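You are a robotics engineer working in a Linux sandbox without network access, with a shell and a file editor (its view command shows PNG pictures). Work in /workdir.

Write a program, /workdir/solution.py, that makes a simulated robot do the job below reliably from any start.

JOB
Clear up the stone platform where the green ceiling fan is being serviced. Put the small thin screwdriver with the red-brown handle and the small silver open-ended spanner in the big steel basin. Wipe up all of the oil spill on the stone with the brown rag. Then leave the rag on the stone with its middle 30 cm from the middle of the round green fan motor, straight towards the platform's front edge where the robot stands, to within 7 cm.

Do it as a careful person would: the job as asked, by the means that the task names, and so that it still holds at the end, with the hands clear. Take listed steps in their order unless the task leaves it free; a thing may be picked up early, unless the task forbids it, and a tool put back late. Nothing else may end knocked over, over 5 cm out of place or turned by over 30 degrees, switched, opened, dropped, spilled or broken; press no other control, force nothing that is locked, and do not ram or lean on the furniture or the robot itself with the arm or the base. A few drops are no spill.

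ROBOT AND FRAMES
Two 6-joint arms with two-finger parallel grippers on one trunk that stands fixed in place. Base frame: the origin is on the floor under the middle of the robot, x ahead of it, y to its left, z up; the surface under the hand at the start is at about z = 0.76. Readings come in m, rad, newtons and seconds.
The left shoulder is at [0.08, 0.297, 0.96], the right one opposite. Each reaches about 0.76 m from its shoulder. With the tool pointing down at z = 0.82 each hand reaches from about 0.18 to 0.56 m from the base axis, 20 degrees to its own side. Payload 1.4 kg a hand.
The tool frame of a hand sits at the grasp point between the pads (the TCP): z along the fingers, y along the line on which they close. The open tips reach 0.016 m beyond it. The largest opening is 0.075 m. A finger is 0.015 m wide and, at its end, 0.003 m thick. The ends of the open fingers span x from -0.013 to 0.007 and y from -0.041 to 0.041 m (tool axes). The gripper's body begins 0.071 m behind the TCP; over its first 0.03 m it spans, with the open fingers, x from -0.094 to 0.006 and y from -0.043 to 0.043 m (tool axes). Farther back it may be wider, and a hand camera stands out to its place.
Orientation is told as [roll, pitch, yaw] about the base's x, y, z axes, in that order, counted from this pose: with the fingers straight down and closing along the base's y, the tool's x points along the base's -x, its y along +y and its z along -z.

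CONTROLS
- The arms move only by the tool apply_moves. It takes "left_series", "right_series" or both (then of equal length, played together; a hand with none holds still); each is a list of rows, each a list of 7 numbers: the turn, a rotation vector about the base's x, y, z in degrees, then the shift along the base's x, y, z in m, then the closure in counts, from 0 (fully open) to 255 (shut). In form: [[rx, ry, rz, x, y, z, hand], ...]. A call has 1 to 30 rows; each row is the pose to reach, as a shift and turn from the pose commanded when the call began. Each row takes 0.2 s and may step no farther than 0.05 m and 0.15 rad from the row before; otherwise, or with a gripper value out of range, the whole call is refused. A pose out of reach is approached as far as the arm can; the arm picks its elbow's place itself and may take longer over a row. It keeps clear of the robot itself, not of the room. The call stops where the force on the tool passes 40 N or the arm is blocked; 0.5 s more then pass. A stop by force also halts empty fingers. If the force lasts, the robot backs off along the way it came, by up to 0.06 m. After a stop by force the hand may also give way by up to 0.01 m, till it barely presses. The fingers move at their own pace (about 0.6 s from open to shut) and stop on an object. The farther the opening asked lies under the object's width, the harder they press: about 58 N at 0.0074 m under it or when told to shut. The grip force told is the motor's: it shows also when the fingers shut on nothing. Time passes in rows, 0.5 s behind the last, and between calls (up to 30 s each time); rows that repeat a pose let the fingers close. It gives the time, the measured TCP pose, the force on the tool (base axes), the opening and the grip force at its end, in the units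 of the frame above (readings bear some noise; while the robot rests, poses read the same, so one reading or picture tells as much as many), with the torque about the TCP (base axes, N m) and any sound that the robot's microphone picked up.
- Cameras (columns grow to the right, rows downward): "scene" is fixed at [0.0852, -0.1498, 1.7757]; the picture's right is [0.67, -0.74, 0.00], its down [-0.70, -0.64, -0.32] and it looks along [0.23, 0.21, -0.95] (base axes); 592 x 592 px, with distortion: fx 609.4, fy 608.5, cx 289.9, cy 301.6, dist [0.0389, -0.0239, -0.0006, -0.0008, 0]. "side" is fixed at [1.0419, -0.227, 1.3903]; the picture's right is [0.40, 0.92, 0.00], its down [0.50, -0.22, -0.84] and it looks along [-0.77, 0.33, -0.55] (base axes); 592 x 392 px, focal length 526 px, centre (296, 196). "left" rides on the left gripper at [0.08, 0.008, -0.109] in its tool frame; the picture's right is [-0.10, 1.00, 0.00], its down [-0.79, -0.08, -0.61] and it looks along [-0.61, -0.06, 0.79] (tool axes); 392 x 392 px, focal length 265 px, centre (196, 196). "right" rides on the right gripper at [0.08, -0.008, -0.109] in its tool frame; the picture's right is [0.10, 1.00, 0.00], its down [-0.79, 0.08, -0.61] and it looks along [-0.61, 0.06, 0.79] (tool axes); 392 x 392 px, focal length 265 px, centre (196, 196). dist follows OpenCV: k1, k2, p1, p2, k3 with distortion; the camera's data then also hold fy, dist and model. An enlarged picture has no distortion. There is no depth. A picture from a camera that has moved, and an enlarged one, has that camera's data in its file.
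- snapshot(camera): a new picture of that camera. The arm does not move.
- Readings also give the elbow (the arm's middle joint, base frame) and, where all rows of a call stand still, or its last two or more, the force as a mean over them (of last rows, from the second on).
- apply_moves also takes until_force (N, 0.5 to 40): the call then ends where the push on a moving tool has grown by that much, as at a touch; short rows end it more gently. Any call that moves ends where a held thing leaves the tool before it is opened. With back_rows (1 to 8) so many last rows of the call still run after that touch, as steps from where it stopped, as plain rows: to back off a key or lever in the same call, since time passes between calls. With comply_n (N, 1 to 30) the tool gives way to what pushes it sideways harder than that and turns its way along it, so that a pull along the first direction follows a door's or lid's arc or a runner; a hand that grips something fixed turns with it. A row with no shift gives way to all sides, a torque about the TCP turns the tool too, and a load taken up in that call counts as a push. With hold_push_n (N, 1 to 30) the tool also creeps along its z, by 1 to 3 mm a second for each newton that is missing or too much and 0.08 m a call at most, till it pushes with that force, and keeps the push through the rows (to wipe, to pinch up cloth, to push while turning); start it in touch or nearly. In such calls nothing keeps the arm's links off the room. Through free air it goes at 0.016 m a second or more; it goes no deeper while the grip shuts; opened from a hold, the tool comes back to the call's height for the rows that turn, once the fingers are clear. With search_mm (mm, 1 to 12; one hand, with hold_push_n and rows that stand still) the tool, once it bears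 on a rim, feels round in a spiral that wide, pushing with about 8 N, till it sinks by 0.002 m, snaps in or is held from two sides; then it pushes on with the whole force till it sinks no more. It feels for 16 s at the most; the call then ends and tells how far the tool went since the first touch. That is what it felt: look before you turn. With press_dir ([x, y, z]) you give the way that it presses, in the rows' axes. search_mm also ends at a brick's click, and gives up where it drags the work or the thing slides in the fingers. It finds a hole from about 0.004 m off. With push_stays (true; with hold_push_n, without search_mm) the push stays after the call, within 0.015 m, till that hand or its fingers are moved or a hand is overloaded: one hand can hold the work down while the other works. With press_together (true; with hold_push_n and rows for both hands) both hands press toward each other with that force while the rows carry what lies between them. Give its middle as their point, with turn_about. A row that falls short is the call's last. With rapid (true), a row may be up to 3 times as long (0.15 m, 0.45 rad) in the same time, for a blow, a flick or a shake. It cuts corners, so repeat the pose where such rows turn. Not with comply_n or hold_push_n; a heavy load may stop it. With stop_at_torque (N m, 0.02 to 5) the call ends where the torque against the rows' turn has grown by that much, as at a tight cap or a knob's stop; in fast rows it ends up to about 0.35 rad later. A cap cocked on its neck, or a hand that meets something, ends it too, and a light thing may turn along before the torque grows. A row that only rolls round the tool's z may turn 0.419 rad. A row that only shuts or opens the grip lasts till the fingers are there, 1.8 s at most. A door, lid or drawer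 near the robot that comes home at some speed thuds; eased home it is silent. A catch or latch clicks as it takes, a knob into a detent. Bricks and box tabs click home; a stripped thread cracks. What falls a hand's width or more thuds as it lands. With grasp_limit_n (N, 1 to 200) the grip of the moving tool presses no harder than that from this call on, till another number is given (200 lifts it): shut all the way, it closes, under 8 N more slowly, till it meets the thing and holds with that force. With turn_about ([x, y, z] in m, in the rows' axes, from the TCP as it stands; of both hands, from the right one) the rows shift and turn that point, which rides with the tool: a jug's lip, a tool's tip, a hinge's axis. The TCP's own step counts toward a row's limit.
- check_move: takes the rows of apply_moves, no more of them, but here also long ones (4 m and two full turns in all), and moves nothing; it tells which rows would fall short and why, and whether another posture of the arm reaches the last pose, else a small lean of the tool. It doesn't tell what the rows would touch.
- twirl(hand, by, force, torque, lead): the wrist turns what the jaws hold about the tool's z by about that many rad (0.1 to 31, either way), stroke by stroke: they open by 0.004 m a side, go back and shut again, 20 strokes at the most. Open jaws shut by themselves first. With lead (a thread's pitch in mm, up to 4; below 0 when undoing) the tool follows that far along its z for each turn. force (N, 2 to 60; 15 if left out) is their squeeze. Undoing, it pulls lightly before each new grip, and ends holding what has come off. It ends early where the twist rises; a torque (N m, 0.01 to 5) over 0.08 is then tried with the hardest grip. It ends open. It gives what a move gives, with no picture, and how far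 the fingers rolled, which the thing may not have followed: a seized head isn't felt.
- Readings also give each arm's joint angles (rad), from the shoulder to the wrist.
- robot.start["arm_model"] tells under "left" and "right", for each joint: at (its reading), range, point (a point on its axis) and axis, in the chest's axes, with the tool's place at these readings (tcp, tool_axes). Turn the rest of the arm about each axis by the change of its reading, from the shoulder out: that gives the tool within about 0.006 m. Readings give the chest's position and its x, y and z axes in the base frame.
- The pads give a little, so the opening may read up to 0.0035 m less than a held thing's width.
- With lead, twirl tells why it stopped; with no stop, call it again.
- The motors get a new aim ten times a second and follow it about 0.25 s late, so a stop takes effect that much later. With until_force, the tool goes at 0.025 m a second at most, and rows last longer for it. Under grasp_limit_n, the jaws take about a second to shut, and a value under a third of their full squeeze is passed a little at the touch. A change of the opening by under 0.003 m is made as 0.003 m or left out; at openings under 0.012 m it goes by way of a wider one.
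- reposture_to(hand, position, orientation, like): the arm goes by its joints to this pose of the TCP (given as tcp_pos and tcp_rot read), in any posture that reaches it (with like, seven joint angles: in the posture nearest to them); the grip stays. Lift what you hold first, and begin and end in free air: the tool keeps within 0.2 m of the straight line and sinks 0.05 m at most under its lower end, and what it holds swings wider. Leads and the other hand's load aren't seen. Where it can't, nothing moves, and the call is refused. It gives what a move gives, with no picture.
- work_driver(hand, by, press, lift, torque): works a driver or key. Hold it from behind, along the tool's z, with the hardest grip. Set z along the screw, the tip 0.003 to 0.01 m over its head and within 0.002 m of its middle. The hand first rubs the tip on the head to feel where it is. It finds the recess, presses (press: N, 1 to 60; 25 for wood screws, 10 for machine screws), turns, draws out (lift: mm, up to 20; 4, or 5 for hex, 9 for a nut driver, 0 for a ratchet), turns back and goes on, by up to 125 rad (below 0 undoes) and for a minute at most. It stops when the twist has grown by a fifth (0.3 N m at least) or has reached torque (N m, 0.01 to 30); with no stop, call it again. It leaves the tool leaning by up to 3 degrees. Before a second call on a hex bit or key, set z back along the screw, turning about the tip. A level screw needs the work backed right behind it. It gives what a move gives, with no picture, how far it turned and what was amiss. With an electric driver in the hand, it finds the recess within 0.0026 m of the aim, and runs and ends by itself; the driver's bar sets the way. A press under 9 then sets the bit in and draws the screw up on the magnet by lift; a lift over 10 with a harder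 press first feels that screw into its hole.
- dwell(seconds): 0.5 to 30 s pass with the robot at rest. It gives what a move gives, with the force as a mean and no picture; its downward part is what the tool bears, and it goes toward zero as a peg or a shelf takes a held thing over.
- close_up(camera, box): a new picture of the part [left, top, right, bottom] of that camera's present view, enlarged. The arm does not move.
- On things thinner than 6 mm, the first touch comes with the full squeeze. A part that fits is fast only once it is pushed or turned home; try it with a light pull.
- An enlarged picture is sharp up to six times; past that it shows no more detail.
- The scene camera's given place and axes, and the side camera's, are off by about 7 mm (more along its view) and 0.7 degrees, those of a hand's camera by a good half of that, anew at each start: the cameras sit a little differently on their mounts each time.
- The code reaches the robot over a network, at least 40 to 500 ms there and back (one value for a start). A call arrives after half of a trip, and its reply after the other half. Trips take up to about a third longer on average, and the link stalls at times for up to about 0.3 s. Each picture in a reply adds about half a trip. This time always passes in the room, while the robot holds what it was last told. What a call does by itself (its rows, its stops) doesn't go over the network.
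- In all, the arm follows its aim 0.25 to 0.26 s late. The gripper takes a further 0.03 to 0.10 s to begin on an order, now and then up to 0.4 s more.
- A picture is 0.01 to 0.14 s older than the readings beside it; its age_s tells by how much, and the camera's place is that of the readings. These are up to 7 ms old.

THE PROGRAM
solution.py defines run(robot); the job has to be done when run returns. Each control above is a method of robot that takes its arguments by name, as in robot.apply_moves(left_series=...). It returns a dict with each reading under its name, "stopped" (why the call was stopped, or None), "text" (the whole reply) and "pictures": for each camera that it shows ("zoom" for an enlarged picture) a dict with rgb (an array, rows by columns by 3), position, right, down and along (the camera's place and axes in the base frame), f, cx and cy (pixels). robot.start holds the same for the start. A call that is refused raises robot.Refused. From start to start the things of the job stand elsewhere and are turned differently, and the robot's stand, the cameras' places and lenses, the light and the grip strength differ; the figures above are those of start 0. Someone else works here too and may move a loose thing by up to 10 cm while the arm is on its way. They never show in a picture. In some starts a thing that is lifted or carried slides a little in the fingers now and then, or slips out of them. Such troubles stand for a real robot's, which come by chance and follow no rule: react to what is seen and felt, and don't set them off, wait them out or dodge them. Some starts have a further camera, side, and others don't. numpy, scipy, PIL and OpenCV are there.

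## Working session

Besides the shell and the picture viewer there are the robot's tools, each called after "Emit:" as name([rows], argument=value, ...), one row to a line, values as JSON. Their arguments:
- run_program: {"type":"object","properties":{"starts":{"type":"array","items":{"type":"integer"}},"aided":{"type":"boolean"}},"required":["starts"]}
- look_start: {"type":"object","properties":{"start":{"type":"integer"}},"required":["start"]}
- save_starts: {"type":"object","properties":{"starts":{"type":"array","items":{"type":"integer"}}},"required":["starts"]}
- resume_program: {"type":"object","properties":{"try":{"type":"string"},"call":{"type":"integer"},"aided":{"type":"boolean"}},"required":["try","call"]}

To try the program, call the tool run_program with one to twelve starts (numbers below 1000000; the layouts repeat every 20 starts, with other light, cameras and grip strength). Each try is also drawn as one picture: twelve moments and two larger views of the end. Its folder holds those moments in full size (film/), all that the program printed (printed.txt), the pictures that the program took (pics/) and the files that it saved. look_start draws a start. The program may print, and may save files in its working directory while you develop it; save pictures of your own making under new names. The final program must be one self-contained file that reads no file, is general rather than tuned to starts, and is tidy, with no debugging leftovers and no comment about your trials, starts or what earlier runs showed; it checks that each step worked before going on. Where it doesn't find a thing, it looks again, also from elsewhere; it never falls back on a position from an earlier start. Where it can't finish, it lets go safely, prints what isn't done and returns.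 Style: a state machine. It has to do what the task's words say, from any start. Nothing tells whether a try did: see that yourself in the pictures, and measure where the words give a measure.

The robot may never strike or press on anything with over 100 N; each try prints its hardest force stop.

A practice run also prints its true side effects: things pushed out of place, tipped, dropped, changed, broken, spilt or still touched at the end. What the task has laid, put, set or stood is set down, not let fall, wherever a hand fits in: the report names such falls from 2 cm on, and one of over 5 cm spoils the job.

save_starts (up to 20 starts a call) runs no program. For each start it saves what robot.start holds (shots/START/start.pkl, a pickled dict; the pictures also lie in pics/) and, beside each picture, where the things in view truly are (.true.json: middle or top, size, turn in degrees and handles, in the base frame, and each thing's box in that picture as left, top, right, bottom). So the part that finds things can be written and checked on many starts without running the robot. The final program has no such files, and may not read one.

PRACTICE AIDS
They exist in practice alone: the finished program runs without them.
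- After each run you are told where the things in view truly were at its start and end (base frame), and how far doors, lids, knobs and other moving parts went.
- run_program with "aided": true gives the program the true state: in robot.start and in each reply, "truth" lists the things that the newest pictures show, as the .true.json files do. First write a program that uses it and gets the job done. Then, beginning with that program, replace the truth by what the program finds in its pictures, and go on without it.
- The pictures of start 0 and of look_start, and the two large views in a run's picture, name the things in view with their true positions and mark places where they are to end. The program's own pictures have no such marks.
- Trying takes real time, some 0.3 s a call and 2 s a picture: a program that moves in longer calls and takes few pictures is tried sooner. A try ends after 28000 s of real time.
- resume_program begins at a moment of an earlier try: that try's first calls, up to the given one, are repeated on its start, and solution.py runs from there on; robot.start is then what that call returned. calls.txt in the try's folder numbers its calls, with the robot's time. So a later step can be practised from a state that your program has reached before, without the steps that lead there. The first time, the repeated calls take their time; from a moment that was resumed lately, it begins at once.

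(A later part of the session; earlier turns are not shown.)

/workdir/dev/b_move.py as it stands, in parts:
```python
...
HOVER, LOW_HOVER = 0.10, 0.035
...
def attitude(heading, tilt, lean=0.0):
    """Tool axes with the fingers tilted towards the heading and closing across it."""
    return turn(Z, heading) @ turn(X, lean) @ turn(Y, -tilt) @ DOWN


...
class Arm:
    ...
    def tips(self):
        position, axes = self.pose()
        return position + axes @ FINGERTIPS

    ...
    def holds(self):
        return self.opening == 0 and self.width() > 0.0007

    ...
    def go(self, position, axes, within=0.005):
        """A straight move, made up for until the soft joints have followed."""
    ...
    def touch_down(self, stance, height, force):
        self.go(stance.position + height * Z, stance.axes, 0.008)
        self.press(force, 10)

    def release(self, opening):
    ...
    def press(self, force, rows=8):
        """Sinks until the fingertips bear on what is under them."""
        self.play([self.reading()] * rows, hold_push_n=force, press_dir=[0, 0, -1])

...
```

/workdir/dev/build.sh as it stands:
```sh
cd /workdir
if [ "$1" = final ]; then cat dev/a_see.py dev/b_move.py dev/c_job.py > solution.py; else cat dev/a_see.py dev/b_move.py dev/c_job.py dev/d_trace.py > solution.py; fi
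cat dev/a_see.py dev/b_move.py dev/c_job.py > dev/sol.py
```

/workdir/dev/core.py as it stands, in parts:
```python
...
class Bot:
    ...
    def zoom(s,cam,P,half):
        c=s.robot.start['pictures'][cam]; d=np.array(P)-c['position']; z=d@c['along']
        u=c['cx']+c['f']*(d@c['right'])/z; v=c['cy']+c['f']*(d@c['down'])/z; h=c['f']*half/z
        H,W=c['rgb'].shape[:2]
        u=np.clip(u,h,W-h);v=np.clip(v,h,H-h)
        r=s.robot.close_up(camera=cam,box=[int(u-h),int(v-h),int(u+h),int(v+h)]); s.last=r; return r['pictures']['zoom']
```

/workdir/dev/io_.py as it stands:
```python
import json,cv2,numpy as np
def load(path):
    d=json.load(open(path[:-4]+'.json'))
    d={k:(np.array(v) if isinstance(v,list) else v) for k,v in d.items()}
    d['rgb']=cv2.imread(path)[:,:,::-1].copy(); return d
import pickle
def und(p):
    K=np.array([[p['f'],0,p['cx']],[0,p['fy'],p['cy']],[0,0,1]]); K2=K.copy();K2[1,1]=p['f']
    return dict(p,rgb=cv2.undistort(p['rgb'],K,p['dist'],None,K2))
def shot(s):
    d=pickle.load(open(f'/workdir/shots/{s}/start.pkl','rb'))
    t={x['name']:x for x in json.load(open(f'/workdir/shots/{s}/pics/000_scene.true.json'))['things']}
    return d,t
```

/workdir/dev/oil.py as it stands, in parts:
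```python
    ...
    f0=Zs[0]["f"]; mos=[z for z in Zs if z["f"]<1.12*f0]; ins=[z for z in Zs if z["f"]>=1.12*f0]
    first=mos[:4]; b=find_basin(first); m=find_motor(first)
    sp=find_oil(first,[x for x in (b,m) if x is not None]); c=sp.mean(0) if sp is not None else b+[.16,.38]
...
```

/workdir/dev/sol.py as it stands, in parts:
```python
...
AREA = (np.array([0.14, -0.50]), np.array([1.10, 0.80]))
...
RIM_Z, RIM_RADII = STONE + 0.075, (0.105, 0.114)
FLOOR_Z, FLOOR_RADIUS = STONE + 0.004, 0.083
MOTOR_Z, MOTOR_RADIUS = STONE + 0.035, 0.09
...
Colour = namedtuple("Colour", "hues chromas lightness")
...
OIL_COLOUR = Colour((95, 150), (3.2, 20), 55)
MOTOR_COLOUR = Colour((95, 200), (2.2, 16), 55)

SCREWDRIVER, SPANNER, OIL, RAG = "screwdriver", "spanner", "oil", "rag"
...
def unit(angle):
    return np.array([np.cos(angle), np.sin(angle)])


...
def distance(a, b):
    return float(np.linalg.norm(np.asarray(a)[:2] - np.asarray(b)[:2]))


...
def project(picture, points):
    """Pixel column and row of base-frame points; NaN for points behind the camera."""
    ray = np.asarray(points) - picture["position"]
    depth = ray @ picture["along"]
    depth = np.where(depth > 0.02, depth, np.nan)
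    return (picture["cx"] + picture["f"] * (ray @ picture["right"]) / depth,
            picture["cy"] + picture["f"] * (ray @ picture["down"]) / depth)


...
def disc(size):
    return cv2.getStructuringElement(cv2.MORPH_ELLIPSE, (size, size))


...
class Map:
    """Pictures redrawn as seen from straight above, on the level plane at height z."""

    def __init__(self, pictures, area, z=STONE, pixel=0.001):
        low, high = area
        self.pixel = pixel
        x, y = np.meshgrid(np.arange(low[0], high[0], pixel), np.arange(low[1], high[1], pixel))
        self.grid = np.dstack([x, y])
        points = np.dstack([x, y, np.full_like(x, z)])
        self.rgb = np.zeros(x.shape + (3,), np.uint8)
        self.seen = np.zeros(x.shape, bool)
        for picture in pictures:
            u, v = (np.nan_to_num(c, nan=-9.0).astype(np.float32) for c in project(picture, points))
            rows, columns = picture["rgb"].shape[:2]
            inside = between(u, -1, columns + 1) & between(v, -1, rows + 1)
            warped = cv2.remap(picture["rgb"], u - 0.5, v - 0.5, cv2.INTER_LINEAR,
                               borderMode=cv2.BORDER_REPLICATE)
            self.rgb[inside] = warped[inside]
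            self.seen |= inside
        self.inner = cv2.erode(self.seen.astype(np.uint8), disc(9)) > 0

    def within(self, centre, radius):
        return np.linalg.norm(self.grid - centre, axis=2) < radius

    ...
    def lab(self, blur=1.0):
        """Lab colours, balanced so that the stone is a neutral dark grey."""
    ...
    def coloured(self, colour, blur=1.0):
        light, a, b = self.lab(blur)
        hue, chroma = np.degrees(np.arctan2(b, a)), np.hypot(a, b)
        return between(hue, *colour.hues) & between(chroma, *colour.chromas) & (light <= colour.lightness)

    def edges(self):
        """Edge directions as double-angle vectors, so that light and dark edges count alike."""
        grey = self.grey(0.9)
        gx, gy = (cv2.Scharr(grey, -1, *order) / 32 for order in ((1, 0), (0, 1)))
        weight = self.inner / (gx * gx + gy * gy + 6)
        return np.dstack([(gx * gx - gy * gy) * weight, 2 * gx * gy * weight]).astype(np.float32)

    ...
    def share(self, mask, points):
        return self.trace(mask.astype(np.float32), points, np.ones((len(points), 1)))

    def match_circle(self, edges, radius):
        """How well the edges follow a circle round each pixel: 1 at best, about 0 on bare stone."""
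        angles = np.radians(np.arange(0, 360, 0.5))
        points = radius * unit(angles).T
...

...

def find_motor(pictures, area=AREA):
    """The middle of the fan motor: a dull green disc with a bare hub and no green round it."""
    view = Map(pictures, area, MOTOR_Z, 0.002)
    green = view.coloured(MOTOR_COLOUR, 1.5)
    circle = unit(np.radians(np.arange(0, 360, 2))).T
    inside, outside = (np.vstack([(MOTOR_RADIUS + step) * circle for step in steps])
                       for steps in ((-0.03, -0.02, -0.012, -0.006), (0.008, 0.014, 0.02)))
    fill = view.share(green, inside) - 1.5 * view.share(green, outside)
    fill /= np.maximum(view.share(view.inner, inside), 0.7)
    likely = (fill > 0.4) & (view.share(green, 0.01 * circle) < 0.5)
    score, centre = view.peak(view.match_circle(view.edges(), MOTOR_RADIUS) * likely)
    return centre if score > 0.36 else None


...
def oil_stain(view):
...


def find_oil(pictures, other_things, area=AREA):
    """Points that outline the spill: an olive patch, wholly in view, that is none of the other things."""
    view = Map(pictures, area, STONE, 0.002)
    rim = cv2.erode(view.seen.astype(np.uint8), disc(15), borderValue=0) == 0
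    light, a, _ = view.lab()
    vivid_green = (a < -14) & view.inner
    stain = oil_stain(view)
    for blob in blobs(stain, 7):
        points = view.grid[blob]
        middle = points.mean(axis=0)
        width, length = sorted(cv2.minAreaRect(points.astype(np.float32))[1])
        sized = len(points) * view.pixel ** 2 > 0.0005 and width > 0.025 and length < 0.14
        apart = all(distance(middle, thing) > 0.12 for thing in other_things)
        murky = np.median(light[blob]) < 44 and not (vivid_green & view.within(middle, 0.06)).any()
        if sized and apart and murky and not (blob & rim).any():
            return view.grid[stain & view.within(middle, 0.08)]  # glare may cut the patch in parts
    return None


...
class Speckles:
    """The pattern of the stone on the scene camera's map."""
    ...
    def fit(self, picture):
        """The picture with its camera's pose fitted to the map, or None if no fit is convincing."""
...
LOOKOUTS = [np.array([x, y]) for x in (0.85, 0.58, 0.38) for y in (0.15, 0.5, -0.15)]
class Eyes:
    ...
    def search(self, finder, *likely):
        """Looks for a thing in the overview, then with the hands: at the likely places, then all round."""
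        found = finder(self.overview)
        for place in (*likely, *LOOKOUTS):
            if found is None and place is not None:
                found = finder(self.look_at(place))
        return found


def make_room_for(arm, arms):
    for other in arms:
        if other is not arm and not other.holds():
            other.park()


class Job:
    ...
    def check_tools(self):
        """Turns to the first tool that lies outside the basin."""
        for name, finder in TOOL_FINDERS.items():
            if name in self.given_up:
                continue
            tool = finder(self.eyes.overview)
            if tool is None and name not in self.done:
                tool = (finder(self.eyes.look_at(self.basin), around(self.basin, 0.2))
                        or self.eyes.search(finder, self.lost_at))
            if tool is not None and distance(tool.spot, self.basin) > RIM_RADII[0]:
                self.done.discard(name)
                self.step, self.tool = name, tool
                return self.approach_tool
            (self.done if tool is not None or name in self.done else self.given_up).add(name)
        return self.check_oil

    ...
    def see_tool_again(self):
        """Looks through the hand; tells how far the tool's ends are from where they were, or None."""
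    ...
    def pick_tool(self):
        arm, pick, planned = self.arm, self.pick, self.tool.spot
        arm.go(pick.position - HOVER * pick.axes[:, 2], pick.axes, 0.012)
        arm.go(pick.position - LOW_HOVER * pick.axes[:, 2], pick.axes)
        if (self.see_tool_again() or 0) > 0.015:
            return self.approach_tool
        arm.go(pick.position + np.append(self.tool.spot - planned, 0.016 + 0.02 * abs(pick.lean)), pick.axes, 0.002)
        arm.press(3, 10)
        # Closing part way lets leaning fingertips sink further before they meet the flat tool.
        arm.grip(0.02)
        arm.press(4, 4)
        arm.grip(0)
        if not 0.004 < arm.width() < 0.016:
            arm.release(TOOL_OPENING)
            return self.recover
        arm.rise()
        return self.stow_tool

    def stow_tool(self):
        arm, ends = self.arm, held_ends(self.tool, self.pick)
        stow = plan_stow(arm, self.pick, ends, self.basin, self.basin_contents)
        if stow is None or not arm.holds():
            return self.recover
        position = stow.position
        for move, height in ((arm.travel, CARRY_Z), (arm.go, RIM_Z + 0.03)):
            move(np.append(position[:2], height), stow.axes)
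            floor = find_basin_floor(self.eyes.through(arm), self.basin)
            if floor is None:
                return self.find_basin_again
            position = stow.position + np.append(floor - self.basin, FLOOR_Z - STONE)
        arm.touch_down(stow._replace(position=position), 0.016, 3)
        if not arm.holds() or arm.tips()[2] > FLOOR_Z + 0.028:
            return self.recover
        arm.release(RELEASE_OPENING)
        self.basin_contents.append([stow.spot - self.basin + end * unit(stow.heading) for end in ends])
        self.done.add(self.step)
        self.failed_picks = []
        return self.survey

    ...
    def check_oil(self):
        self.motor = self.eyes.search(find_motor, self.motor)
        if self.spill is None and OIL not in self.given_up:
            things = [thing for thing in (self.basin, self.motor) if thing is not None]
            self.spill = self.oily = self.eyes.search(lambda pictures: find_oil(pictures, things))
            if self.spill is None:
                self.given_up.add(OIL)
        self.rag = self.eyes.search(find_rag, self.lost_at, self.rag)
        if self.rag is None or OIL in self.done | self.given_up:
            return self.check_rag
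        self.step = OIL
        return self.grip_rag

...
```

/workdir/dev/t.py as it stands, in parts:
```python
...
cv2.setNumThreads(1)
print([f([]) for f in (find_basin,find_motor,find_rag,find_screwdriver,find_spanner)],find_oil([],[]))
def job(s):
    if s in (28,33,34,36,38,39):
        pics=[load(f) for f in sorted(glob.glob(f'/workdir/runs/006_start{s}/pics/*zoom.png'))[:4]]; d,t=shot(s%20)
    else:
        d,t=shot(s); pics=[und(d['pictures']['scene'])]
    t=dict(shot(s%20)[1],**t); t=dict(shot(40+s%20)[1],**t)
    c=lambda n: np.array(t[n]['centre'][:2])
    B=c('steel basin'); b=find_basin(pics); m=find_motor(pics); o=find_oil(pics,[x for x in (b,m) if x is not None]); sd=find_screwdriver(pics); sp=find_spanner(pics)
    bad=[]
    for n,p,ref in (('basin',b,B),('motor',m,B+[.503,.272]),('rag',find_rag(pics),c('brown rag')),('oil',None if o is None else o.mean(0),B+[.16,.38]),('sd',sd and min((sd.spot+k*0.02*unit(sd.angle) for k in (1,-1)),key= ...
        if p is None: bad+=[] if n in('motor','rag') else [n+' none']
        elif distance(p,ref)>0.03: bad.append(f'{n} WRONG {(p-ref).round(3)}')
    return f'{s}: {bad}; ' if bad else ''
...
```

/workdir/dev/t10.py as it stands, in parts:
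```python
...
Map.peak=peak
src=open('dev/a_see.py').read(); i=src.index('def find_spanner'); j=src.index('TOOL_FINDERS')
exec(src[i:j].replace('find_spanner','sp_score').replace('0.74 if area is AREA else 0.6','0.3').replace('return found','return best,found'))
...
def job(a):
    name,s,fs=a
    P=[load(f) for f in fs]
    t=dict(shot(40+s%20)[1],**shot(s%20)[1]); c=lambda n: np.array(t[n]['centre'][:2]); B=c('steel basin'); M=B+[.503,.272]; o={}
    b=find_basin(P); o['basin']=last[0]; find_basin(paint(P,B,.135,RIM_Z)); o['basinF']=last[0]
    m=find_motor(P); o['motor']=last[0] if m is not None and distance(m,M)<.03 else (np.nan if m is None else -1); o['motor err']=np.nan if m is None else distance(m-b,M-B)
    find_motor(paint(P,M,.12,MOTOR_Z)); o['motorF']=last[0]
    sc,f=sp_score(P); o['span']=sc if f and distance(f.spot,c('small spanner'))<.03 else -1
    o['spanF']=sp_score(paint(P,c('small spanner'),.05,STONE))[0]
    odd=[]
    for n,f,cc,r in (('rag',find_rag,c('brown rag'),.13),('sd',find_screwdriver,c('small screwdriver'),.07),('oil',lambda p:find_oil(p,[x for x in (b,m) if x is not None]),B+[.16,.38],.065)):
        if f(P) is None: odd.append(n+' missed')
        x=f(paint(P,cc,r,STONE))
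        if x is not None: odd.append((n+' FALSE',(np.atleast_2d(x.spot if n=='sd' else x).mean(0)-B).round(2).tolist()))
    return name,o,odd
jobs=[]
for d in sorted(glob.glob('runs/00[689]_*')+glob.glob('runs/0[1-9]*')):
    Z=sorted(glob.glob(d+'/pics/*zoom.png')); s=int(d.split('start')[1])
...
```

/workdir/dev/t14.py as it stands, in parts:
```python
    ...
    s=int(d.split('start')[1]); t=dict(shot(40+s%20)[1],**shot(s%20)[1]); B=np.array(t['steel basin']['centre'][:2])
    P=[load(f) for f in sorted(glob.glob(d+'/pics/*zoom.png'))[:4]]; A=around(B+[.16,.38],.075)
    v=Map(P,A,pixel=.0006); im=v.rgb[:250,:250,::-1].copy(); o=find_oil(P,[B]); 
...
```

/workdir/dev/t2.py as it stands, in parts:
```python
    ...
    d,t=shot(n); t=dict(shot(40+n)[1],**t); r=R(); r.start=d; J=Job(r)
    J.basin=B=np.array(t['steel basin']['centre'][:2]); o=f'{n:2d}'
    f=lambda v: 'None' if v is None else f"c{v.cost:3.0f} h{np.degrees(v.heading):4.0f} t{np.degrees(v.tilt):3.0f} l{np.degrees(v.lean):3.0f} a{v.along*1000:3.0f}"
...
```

View /workdir/dev/v.png

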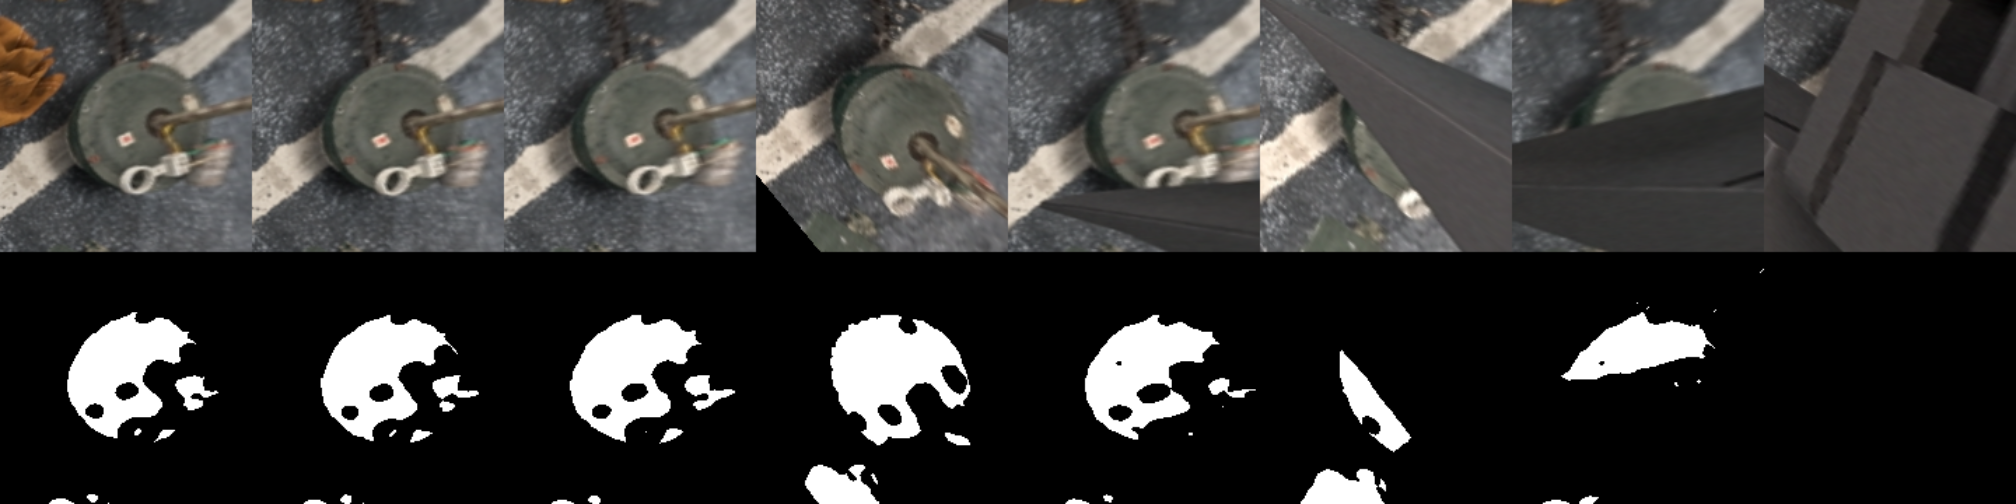

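```bash
cd /workdir && cat > dev/t17.py <<'E'
import sys,glob,re,json; sys.path.insert(0,'/workdir/dev')
from sol import *
from io_ import *
import multiprocessing as mp
cv2.setNumThreads(1)
def parts(pics,hue):
    view = Map(pics, AREA, MOTOR_Z, 0.002)
    green = view.coloured(MOTOR_COLOUR._replace(hues=(hue,200)), 1.5)
    circle = unit(np.radians(np.arange(0, 360, 2))).T
    inside, outside = (np.vstack([(MOTOR_RADIUS + step) * circle for step in steps])
                       for steps in ((-0.03, -0.02, -0.012, -0.006), (0.008, 0.014, 0.02)))
    fill = view.share(green, inside) - 1.5 * view.share(green, outside)
    fill /= np.maximum(view.share(view.inner, inside), 0.7)
    hub=view.share(green,0.008*circle)
    return view,fill,view.match_circle(view.edges(), MOTOR_RADIUS),hub,cv2.erode(hub,disc(31)),view.share(view.inner,inside)
def job(a):
    name,s,fs=a
    if fs is None: pics=[und(shot(s)[0]['pictures']['scene'])]
    elif isinstance(fs,tuple):
        p=load(fs[0])
        if p['position'][2]<1.08: return []
        q=Speckles([load(f) for f in fs[1]]).fit(p); pics=[q or p]
    else: pics=[load(f) for f in fs]
    t=dict(shot(40+s%20)[1],**shot(s%20)[1]); M=np.array(t['steel basin']['centre'][:2])+[.503,.272]
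    R=[]
    for hue in (95,88):
        v,fill,out,hub,hub2,seen=parts(pics,hue); near=v.within(M,.04)
        c=np.unravel_index(np.argmax(np.where(near,out+fill,-9)),out.shape); R.append((hue,'T',name,[round(float(x[c]),2) for x in (fill,out,hub,hub2,seen)],(v.grid[c]-M).round(3).tolist()))
        c=np.unravel_index(np.argmax(np.where(~v.within(M,.08)&(out>.33),fill,-9)),out.shape); R.append((hue,'F',name,[round(float(x[c]),2) for x in (fill,out,hub,hub2,seen)],(v.grid[c]-M).round(2).tolist()))
    return R
jobs=[(f'shot{s}',s,None) for s in list(range(20))+list(range(40,60))]
for d in sorted(glob.glob('runs/00[689]_*')+glob.glob('runs/0[1-9]*')):
    Z=sorted(glob.glob(d+'/pics/*zoom.png')); s=int(d.split('start')[1])
    if len(Z)>=4:
        jobs.append((d[5:],s,Z[:4]))
        for f in sorted(glob.glob(d+'/pics/*left.png')+glob.glob(d+'/pics/*right.png')):
            if '/000' not in f and json.load(open(f[:-4]+'.json'))['position'][2]>1.08: jobs.append(('H'+d[5:]+f[-13:],s,(f,Z[:4])))
with mp.Pool() as P: O=sum(P.map(job,jobs),[])
for hue in (95,88):
    print(hue,'true, hand'); [print(o[2:]) for o in O if o[:2]==(hue,'T') and o[2][0]=='H' and o[3][4]>.7 and o[3][1]>.3]
    print('true, lowest'); [print(o[2:]) for o in sorted([o for o in O if o[:2]==(hue,'T') and o[2][0]!='H' and o[3][4]>.4],key=lambda o:o[3][0])[:3]]
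    print('false'); [print(o[2:]) for o in sorted([o for o in O if o[:2]==(hue,'F')],key=lambda o:-o[3][0])[:7]]
E
time python3 dev/t17.py
```

```text
95 true, hand
('H008_start19/085_left.png', [0.61, 0.52, 0.67, -0.0, 1.0], [-0.009, -0.006])
('H008_start19/088_left.png', [0.62, 0.48, 0.66, -0.0, 1.0], [-0.007, -0.006])
('H008_start19/139_left.png', [0.61, 0.5, 0.67, -0.0, 1.0], [-0.007, -0.006])
('H008_start19/142_left.png', [0.57, 0.47, 0.71, -0.0, 1.0], [-0.007, -0.006])
('H009_start74/082_left.png', [0.62, 0.52, 0.67, -0.0, 1.0], [0.015, 0.012])
('H009_start74/129_left.png', [0.63, 0.54, 0.64, -0.0, 1.0], [0.015, 0.012])
('H012_start132/164_left.png', [0.47, 0.48, 1.0, -0.0, 1.0], [0.019, -0.006])
('H012_start132/167_left.png', [0.4, 0.52, 0.34, -0.0, 1.0], [0.017, -0.008])
('H012_start132/253_left.png', [0.45, 0.5, 0.67, -0.0, 1.0], [0.017, -0.008])
('H012_start132/256_left.png', [0.44, 0.41, 0.94, -0.0, 1.0], [0.017, -0.008])
('H012_start132/259_left.png', [0.4, 0.51, 0.69, -0.0, 1.0], [0.017, -0.01])
('H013_start118/094_left.png', [0.5, 0.5, 0.72, -0.0, 1.0], [-0.001, -0.02])
('H013_start118/165_left.png', [0.53, 0.51, 0.96, -0.0, 1.0], [-0.005, -0.022])
('H013_start118/168_left.png', [0.44, 0.52, 0.94, -0.0, 1.0], [-0.003, -0.022])
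('H013_start118176_right.png', [0.65, 0.36, 1.0, 0.29, 1.0], [-0.011, -0.016])
('H013_start118/180_left.png', [0.52, 0.36, 0.98, -0.0, 1.0], [-0.021, -0.024])
('H013_start118200_right.png', [-0.0, 0.31, 0.0, 0.0, 1.0], [0.019, 0.03])
true, lowest
('shot3', [0.49, 0.55, 0.0, -0.0, 0.43], [-0.005, 0.018])
('006_start39', [0.53, 0.59, -0.0, -0.0, 0.47], [0.005, 0.0])
('shot59', [0.58, 0.46, 0.0, -0.0, 0.43], [-0.001, 0.02])
false
('009_start62', [0.64, 0.37, 1.0, 1.0, 0.86], [0.03, 0.63])
('010_start62', [0.64, 0.37, 1.0, 1.0, 0.86], [0.03, 0.63])
('013_start119', [0.23, 0.38, 0.0, -0.0, 1.0], [-0.52, -0.28])
('shot16', [0.2, 0.35, 0.0, -0.0, 0.53], [-0.04, -0.33])
('shot47', [0.19, 0.38, 0.0, -0.0, 1.0], [-0.48, -0.29])
('shot14', [0.17, 0.42, 0.0, -0.0, 1.0], [-0.54, -0.26])
('shot40', [0.15, 0.33, 0.26, -0.0, 0.42], [-0.05, -0.35])
88 true, hand
('H008_start19/085_left.png', [0.63, 0.54, 0.69, -0.0, 1.0], [-0.007, -0.006])
('H008_start19/088_left.png', [0.66, 0.45, 0.73, -0.0, 1.0], [-0.007, -0.008])
('H008_start19/139_left.png', [0.63, 0.5, 0.78, -0.0, 1.0], [-0.007, -0.006])
('H008_start19/142_left.png', [0.6, 0.47, 0.79, -0.0, 1.0], [-0.007, -0.006])
('H009_start74/082_left.png', [0.66, 0.51, 0.78, -0.0, 1.0], [0.015, 0.01])
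('H009_start74/129_left.png', [0.66, 0.54, 0.75, -0.0, 1.0], [0.015, 0.012])
('H012_start132/164_left.png', [0.52, 0.48, 1.0, -0.0, 1.0], [0.019, -0.006])
('H012_start132/167_left.png', [0.49, 0.52, 0.64, -0.0, 1.0], [0.017, -0.008])
('H012_start132/253_left.png', [0.52, 0.5, 0.78, -0.0, 1.0], [0.017, -0.008])
('H012_start132/256_left.png', [0.51, 0.41, 1.0, -0.0, 1.0], [0.017, -0.006])
('H012_start132/259_left.png', [0.5, 0.51, 0.75, -0.0, 1.0], [0.017, -0.01])
('H013_start118/094_left.png', [0.58, 0.46, 1.0, -0.0, 1.0], [-0.005, -0.022])
('H013_start118/165_left.png', [0.56, 0.51, 1.0, -0.0, 1.0], [-0.005, -0.022])
('H013_start118/168_left.png', [0.5, 0.52, 1.0, -0.0, 1.0], [-0.003, -0.022])
('H013_start118176_right.png', [0.66, 0.36, 1.0, 0.41, 1.0], [-0.011, -0.016])
('H013_start118/180_left.png', [0.36, 0.53, 0.9, -0.0, 1.0], [-0.001, -0.022])
('H013_start118200_right.png', [0.0, 0.31, 0.0, 0.0, 1.0], [0.019, 0.03])
true, lowest
('shot3', [0.55, 0.55, 0.0, -0.0, 0.43], [-0.005, 0.018])
('shot59', [0.59, 0.46, 0.0, -0.0, 0.43], [-0.001, 0.02])
('006_start39', [0.61, 0.59, 0.0, -0.0, 0.47], [0.005, 0.0])
false
('009_start62', [0.66, 0.37, 1.0, 1.0, 0.86], [0.03, 0.63])
('010_start62', [0.66, 0.37, 1.0, 1.0, 0.86], [0.03, 0.63])
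('shot16', [0.49, 0.5, 0.47, 0.0, 0.59], [-0.06, -0.33])
('shot40', [0.43, 0.44, 0.28, -0.0, 0.48], [-0.06, -0.34])
('013_start119', [0.36, 0.37, 0.52, -0.0, 0.91], [-0.04, -0.34])
('shot14', [0.33, 0.37, 0.52, -0.0, 1.0], [-0.05, -0.32])
('shot59', [0.32, 0.42, -0.0, -0.0, 1.0], [-0.53, -0.28])
real	0m33.861s
user	1m1.648s
sys	0m2.992s
```

```bash
cd /workdir && cat > dev/t18.py <<'E'
import sys,glob; sys.path.insert(0,'/workdir/dev')
from sol import *
from io_ import *
ims=[]
for s,off in ((16,(-.06,-.33)),(40,(-.06,-.34)),(14,(-.05,-.32)),(3,(0,0)),(47,(0,0)),(45,(0,0))):
    pics=[und(shot(s)[0]['pictures']['scene'])]; t=dict(shot(40+s%20)[1],**shot(s%20)[1]); M=np.array(t['steel basin']['centre'][:2])+[.503,.272]
    v=Map(pics,AREA,MOTOR_Z,.002); c=np.round((M+off-AREA[0])/.002).astype(int)
    g=v.coloured(MOTOR_COLOUR,1.5); g2=v.coloured(MOTOR_COLOUR._replace(hues=(88,200)),1.5)
    cut=lambda a: cv2.getRectSubPix(a,(160,160),(float(c[0]),float(c[1])))
    ims.append(np.vstack([cut(v.rgb[...,::-1].copy()),cv2.cvtColor(cut((g*128+g2*127).astype('u1')),cv2.COLOR_GRAY2BGR)]))
cv2.imwrite('dev/v.png',cv2.resize(np.hstack(ims),None,fx=1.4,fy=1.4))
E
python3 dev/t18.py
```

```text
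(no output)
```

View /workdir/dev/v.png

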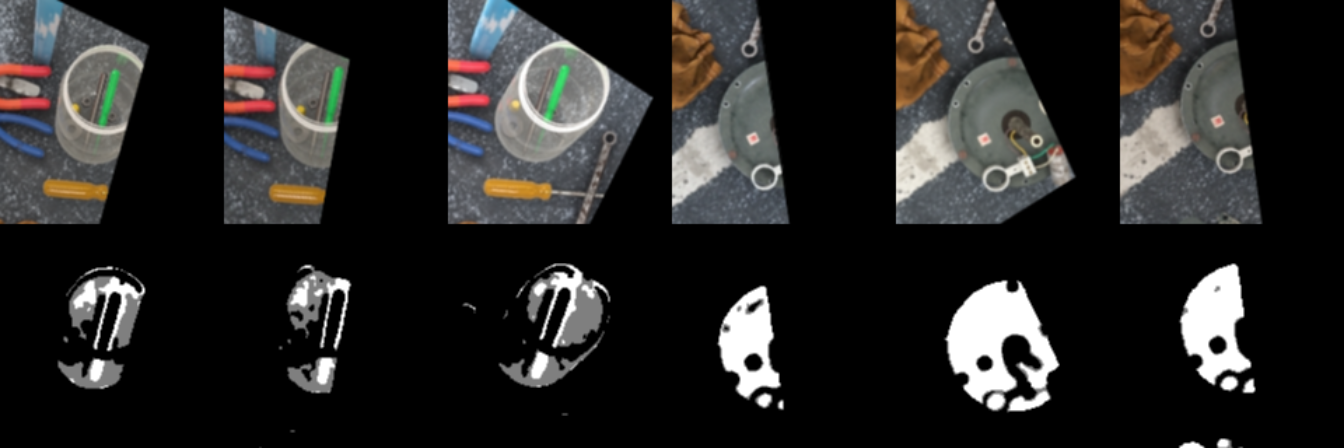

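```bash
cd /workdir && sed -i 's/return view,fill,view.match_circle(view.edges(), MOTOR_RADIUS),hub,/viv=view.share(view.lab()[1]<-14,np.vstack([r*circle for r in (.01,.02,.03,.04)]))\n    return view,fill,view.match_circle(view.edges(), MOTOR_RADIUS),viv,/; s/(95,88)/(95,90)/' dev/t17.py && python3 dev/t17.py | sed -n '/^90/,$p'
```

```text
90 true, hand
('H008_start19/085_left.png', [0.62, 0.54, 0.0, -0.0, 1.0], [-0.007, -0.006])
('H008_start19/088_left.png', [0.62, 0.48, 0.0, -0.0, 1.0], [-0.007, -0.006])
('H008_start19/139_left.png', [0.61, 0.5, 0.0, -0.0, 1.0], [-0.007, -0.006])
('H008_start19/142_left.png', [0.6, 0.47, 0.0, -0.0, 1.0], [-0.007, -0.006])
('H009_start74/082_left.png', [0.65, 0.52, 0.0, -0.0, 1.0], [0.015, 0.012])
('H009_start74/129_left.png', [0.64, 0.54, 0.0, -0.0, 1.0], [0.015, 0.012])
('H012_start132/164_left.png', [0.51, 0.48, 0.0, -0.0, 1.0], [0.019, -0.006])
('H012_start132/167_left.png', [0.47, 0.52, 0.0, -0.0, 1.0], [0.017, -0.008])
('H012_start132/253_left.png', [0.51, 0.5, 0.0, -0.0, 1.0], [0.017, -0.008])
('H012_start132/256_left.png', [0.5, 0.41, -0.0, -0.0, 1.0], [0.017, -0.006])
('H012_start132/259_left.png', [0.48, 0.51, 0.0, -0.0, 1.0], [0.017, -0.01])
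('H013_start118/094_left.png', [0.53, 0.5, 0.0, -0.0, 1.0], [-0.001, -0.02])
('H013_start118/165_left.png', [0.58, 0.47, 0.0, 0.0, 1.0], [-0.005, -0.02])
('H013_start118/168_left.png', [0.49, 0.52, 0.0, -0.0, 1.0], [-0.003, -0.022])
('H013_start118176_right.png', [0.66, 0.36, 0.0, 0.39, 1.0], [-0.011, -0.016])
('H013_start118/180_left.png', [0.36, 0.53, 0.0, -0.0, 1.0], [-0.001, -0.022])
('H013_start118200_right.png', [0.0, 0.31, 0.0, 0.0, 1.0], [0.019, 0.03])
true, lowest
('shot3', [0.53, 0.55, 0.0, -0.0, 0.43], [-0.005, 0.018])
('shot59', [0.59, 0.46, 0.0, -0.0, 0.43], [-0.001, 0.02])
('006_start39', [0.6, 0.59, 0.0, -0.0, 0.47], [0.005, 0.0])
false
('009_start62', [0.65, 0.37, 0.0, 1.0, 0.86], [0.03, 0.63])
('010_start62', [0.65, 0.37, 0.0, 1.0, 0.86], [0.03, 0.63])
('shot16', [0.41, 0.5, 0.22, -0.0, 0.58], [-0.06, -0.33])
('shot40', [0.34, 0.44, 0.21, -0.0, 0.48], [-0.06, -0.34])
('shot59', [0.31, 0.4, -0.0, -0.0, 1.0], [-0.53, -0.28])
('013_start119', [0.31, 0.37, 0.18, -0.0, 0.91], [-0.04, -0.34])
('shot14', [0.26, 0.33, 0.22, -0.0, 0.99], [-0.05, -0.33])
```

```bash
cd /workdir && cat > dev/t19.py <<'E'
import glob,re
from collections import Counter
C=Counter()
for f in sorted(glob.glob('runs/0*/log.txt')):
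    if f<'runs/009': continue
    L=open(f).read().split('\n')
    for i,l in enumerate(L):
        if 'approach_tool -> pick_tool' in l:
            fl=next((k for k in L[i+1:i+5] if 'find_s' in k),''); end=next((k for k in L[i+1:] if 'pick_tool ' in k and ('->' in k or '!!' in k)),'')
            key=(fl.split()[0] if fl else '', 'None' in fl, end.split()[-1] if end else ''); C[key]+=1
            if 'None' in fl or 'stow' not in end: print(f,fl,end)
print(C)
E
python3 dev/t19.py
```

```text
runs/009_start62/log.txt     find_screwdriver Tool([0.3, 0.04],-163) 18.0 cpu5 pick_tool -> approach_tool
runs/010_start96/log.txt     find_screwdriver Tool([0.331, 0.3],66)   !! pick_tool Interrupted('stopped in row 6 (left hand): the held thing left the tool; the commanded pose is now the measured one')
runs/011_start106/log.txt     find_screwdriver Tool([0.555, 0.451],16) 17.3 cpu4 pick_tool -> approach_tool
runs/011_start106/log.txt     find_spanner None   !! pick_tool Interrupted('stopped in row 2 (left hand): the force on the tool passed its limit at 40 N (the readings are from after the stop); the commanded pose is now the measured one')
runs/011_start106/log.txt     find_spanner Tool([0.47, 0.177],50) 103.7 cpu15 pick_tool -> recover
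runs/011_start112/log.txt     find_spanner Tool([0.536, 0.232],147) 86.3 cpu9 pick_tool -> recover
runs/011_start112/log.txt     find_spanner Tool([0.542, 0.24],149) 118.8 cpu13 pick_tool -> recover
runs/011_start112/log.txt     find_spanner Tool([0.546, 0.245],150) 149.2 cpu17 pick_tool -> recover
runs/011_start112/log.txt     find_spanner Tool([0.557, 0.263],152) 182.1 cpu21 pick_tool -> recover
runs/011_start112/log.txt     find_spanner Tool([0.562, 0.273],157) 213.1 cpu25 pick_tool -> recover
runs/011_start112/log.txt     find_spanner Tool([0.566, 0.278],154) 243.0 cpu29 pick_tool -> recover
runs/011_start112/log.txt     find_spanner Tool([0.571, 0.288],158) 273.0 cpu33 pick_tool -> recover
runs/011_start112/log.txt     find_spanner Tool([0.575, 0.296],159) 304.8 cpu37 pick_tool -> recover
runs/011_start112/log.txt     find_spanner Tool([0.578, 0.306],159) 337.4 cpu41 pick_tool -> recover
runs/011_start112/log.txt     find_spanner Tool([0.583, 0.319],156) 370.4 cpu45 pick_tool -> recover
runs/012_start132/log.txt     find_screwdriver Tool([0.473, 0.127],87) 23.3 cpu3 pick_tool -> approach_tool
runs/012_start132/log.txt     find_screwdriver Tool([0.473, 0.127],86)   !! pick_tool Interrupted('stopped in row 6 (left hand): the held thing left the tool; the commanded pose is now the measured one')
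runs/012_start132/log.txt     find_spanner Tool([0.543, 0.211],147) 144.3 cpu11 pick_tool -> recover
runs/012_start132/log.txt     find_spanner None 177.3 cpu14 pick_tool -> stow_tool
runs/013_start119/log.txt     find_screwdriver None 32.6 cpu3 pick_tool -> recover
runs/013_start152/log.txt     find_screwdriver None 28.6 cpu4 pick_tool -> recover
Counter({('find_screwdriver', False, 'stow_tool'): 32, ('find_spanner', False, 'stow_tool'): 27, ('find_spanner', False, 'recover'): 12, ('find_screwdriver', False, 'approach_tool'): 3, ('find_screwdriver', False, "one')"): 2, ('find_screwdriver', True, 'recover'): 2, ('find_spanner', True, "one')"): 1, ('find_spanner', True, 'stow_tool'): 1})
```

```bash
cd /workdir && python3 - <<'E'
import re
def sub(f,a,b):
    s=open(f).read(); assert s.count(a)==1,(f,a,s.count(a)); open(f,'w').write(s.replace(a,b))
A,B,C='dev/a_see.py','dev/b_move.py','dev/c_job.py'
sub(A,'MOTOR_COLOUR = Colour((95, 200)','MOTOR_COLOUR = Colour((92, 200)')
sub(A,'self.inner = cv2.erode(self.seen.astype(np.uint8), disc(9)) > 0','self.inner = cv2.erode(self.seen.astype(np.uint8), disc(9), borderValue=0) > 0')
sub(A,'''    def edges(self):''','''    def vivid_green(self):
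        return (self.lab()[1] < -14) & self.inner

    def edges(self):''')
sub(A,'''def find_motor(pictures, area=AREA):
    """The middle of the fan motor: a dull green disc with a bare hub and no green round it."""''','''def find_motor(pictures, other_things, area=AREA):
    """The middle of the fan motor: a dull green disc with a bare hub and no green round it."""''')
sub(A,'''    likely = (fill > 0.4) & (view.share(green, 0.01 * circle) < 0.5)
''','''    hub_near = cv2.erode(view.share(green, 0.008 * circle), disc(31)) < 0.5
    dull = view.share(view.vivid_green(), np.vstack([r * circle for r in (0.01, 0.02, 0.03, 0.04)])) < 0.05
    likely = (fill > 0.35) & hub_near & dull
    for thing in other_things:
        likely &= ~view.within(thing, 0.15)
''')
sub(A,'''    light, a, _ = view.lab()
    vivid_green = (a < -14) & view.inner
    stain = oil_stain(view)
''','''    light, vivid_green, stain = view.lab()[0], view.vivid_green(), oil_stain(view)
''')
sub(B,'''        self.go(stance.position + height * Z, stance.axes, 0.008)
        self.press(force, 10)
''','''        self.go(stance.position + height * Z, stance.axes, 0.008)
        self.press(force, int(np.clip(height / 0.0025, 10, 30)))
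''')
sub(C,'''            if tool is not None and distance(tool.spot, self.basin) > RIM_RADII[0]:
''','''            farthest = 0.3 if name in self.done else np.inf
            if tool is not None and RIM_RADII[0] < distance(tool.spot, self.basin) < farthest:
''')
sub(C,'''        arm.go(pick.position - HOVER * pick.axes[:, 2], pick.axes, 0.012)
        arm.go(pick.position - LOW_HOVER * pick.axes[:, 2], pick.axes)
        if (self.see_tool_again() or 0) > 0.015:
            return self.approach_tool
''','''        high, low = (pick.position - back * pick.axes[:, 2] for back in (HOVER, LOW_HOVER))
        arm.go(high, pick.axes, 0.012)
        arm.go(low, pick.axes)
        moved = self.see_tool_again()
        if moved is None:
            arm.go(high, pick.axes, 0.012)
            moved = self.see_tool_again()
        if moved is None or moved > 0.015:
            return self.approach_tool
''')
sub(C,'''        arm.touch_down(stow._replace(position=position), 0.016, 3)
        if not arm.holds() or arm.tips()[2] > FLOOR_Z + 0.028:
            return self.recover
''','''        # Held aslant, the tool meets the floor with one end first, and then turns flat between the pads.
        dip = max(0, *(ends * np.sin(self.pick.tilt - stow.tilt)))
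        arm.touch_down(stow._replace(position=position), 0.016 + dip, 3)
        if arm.tips()[2] > FLOOR_Z + 0.02:
            arm.press(8, 15)
        if not arm.holds() or arm.tips()[2] > FLOOR_Z + 0.028:
            return self.recover
''')
sub(C,'''        self.motor = self.eyes.search(find_motor, self.motor)
        if self.spill is None and OIL not in self.given_up:
            things = [thing for thing in (self.basin, self.motor) if thing is not None]
            self.spill = self.oily = self.eyes.search(lambda pictures: find_oil(pictures, things))
''','''        motor = self.eyes.search(lambda pictures: find_motor(pictures, known(self.basin)), self.motor)
        self.motor = self.motor if motor is None else motor
        if self.spill is None and OIL not in self.given_up:
            self.spill = self.oily = self.eyes.search(lambda pictures: find_oil(pictures, known(self.basin, self.motor)))
''')
sub(C,'''        for place in (*likely, *LOOKOUTS):
            if found is None and place is not None:
''','''        for place in known(*likely, *LOOKOUTS):
            if found is None:
''')
sub(C,'''def make_room_for(arm, arms):''','''def known(*places):
    return [place for place in places if place is not None]


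def make_room_for(arm, arms):''')
E
sed -i 's/find_motor(pics)/find_motor(pics,[])/; s/for f in (find_basin,find_motor,/for f in (find_basin,/' dev/t.py
sed -i 's/find_motor(P)/find_motor(P,[b])/; s/find_motor(paint(P,M,.12,MOTOR_Z))/find_motor(paint(P,M,.12,MOTOR_Z),[b])/' dev/t10.py
sed -i 's/find_motor(first)/find_motor(first,[b])/' dev/oil.py
sh dev/build.sh; python3 dev/t.py; python3 dev/t10.py
python3 - <<'E'
import sys; sys.path.insert(0,'/workdir/dev')
from sol import *
# sign check for dip: tool along heading, picked at tilt -24, held at tilt 12
a0,a1=attitude(0,np.radians(-24)),attitude(0,np.radians(12))
for e in (-.092,.056): print(e,(a1@a0.T@np.array([e,0,0])).round(3), e*np.sin(np.radians(-24-12)))
E
```

```text
[None, None, None, None] None
1: ['oil none']; 19: ['sd none', 'sp none']; 40: ['sp none']; 44: ['sp none']; 
39
basin nan 0 low [0.884 0.902 0.904 0.912] high [0.988 0.988 0.989 0.99 ]
basinF nan 0 low [0.265 0.272 0.285 0.285] high [0.366 0.369 0.377 0.38 ]
motor nan 5 low [-1.    -1.     0.435  0.473] high [0.684 0.709 0.727 0.742]
motor err nan 5 low [0.001 0.002 0.002 0.002] high [0.011 0.013 0.014 0.014]
motorF nan 0 low [-0. -0. -0. -0.] high [0.183 0.233 0.247 0.284]
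span nan 0 low [-1.     0.909  0.921  0.933] high [0.989 0.991 0.993 0.994]
spanF nan 0 low [0.563 0.567 0.568 0.571] high [0.638 0.642 0.659 0.662]
006_start34 ['rag missed']
012_start132 ['rag missed']
-0.092 [-0.074  0.    -0.054] 0.05407624321090753
0.056 [0.045 0.    0.033] -0.032915974128378496
```

```bash
cd /workdir && cat >> dev/t10.py <<'E'
for o in O:
    if o[1]['motor']==-1 or o[1]['span']==-1 or np.isnan(o[1]['motor']): print(o[0],{k:round(float(v),3) for k,v in o[1].items() if k in('motor','motor err','span')})
E
python3 dev/t10.py | tail -9
```

```text
006_start34 ['rag missed']
012_start132 ['rag missed']
006_start34 {'motor': nan, 'motor err': nan, 'span': 0.948}
008_start19 {'motor': nan, 'motor err': nan, 'span': 0.987}
009_start74 {'motor': nan, 'motor err': nan, 'span': 0.943}
010_start96 {'motor': -1.0, 'motor err': 0.014, 'span': 0.96}
012_start132 {'motor': nan, 'motor err': nan, 'span': 0.985}
013_start111 {'motor': -1.0, 'motor err': 0.009, 'span': -1.0}
013_start118 {'motor': nan, 'motor err': nan, 'span': 0.988}
```

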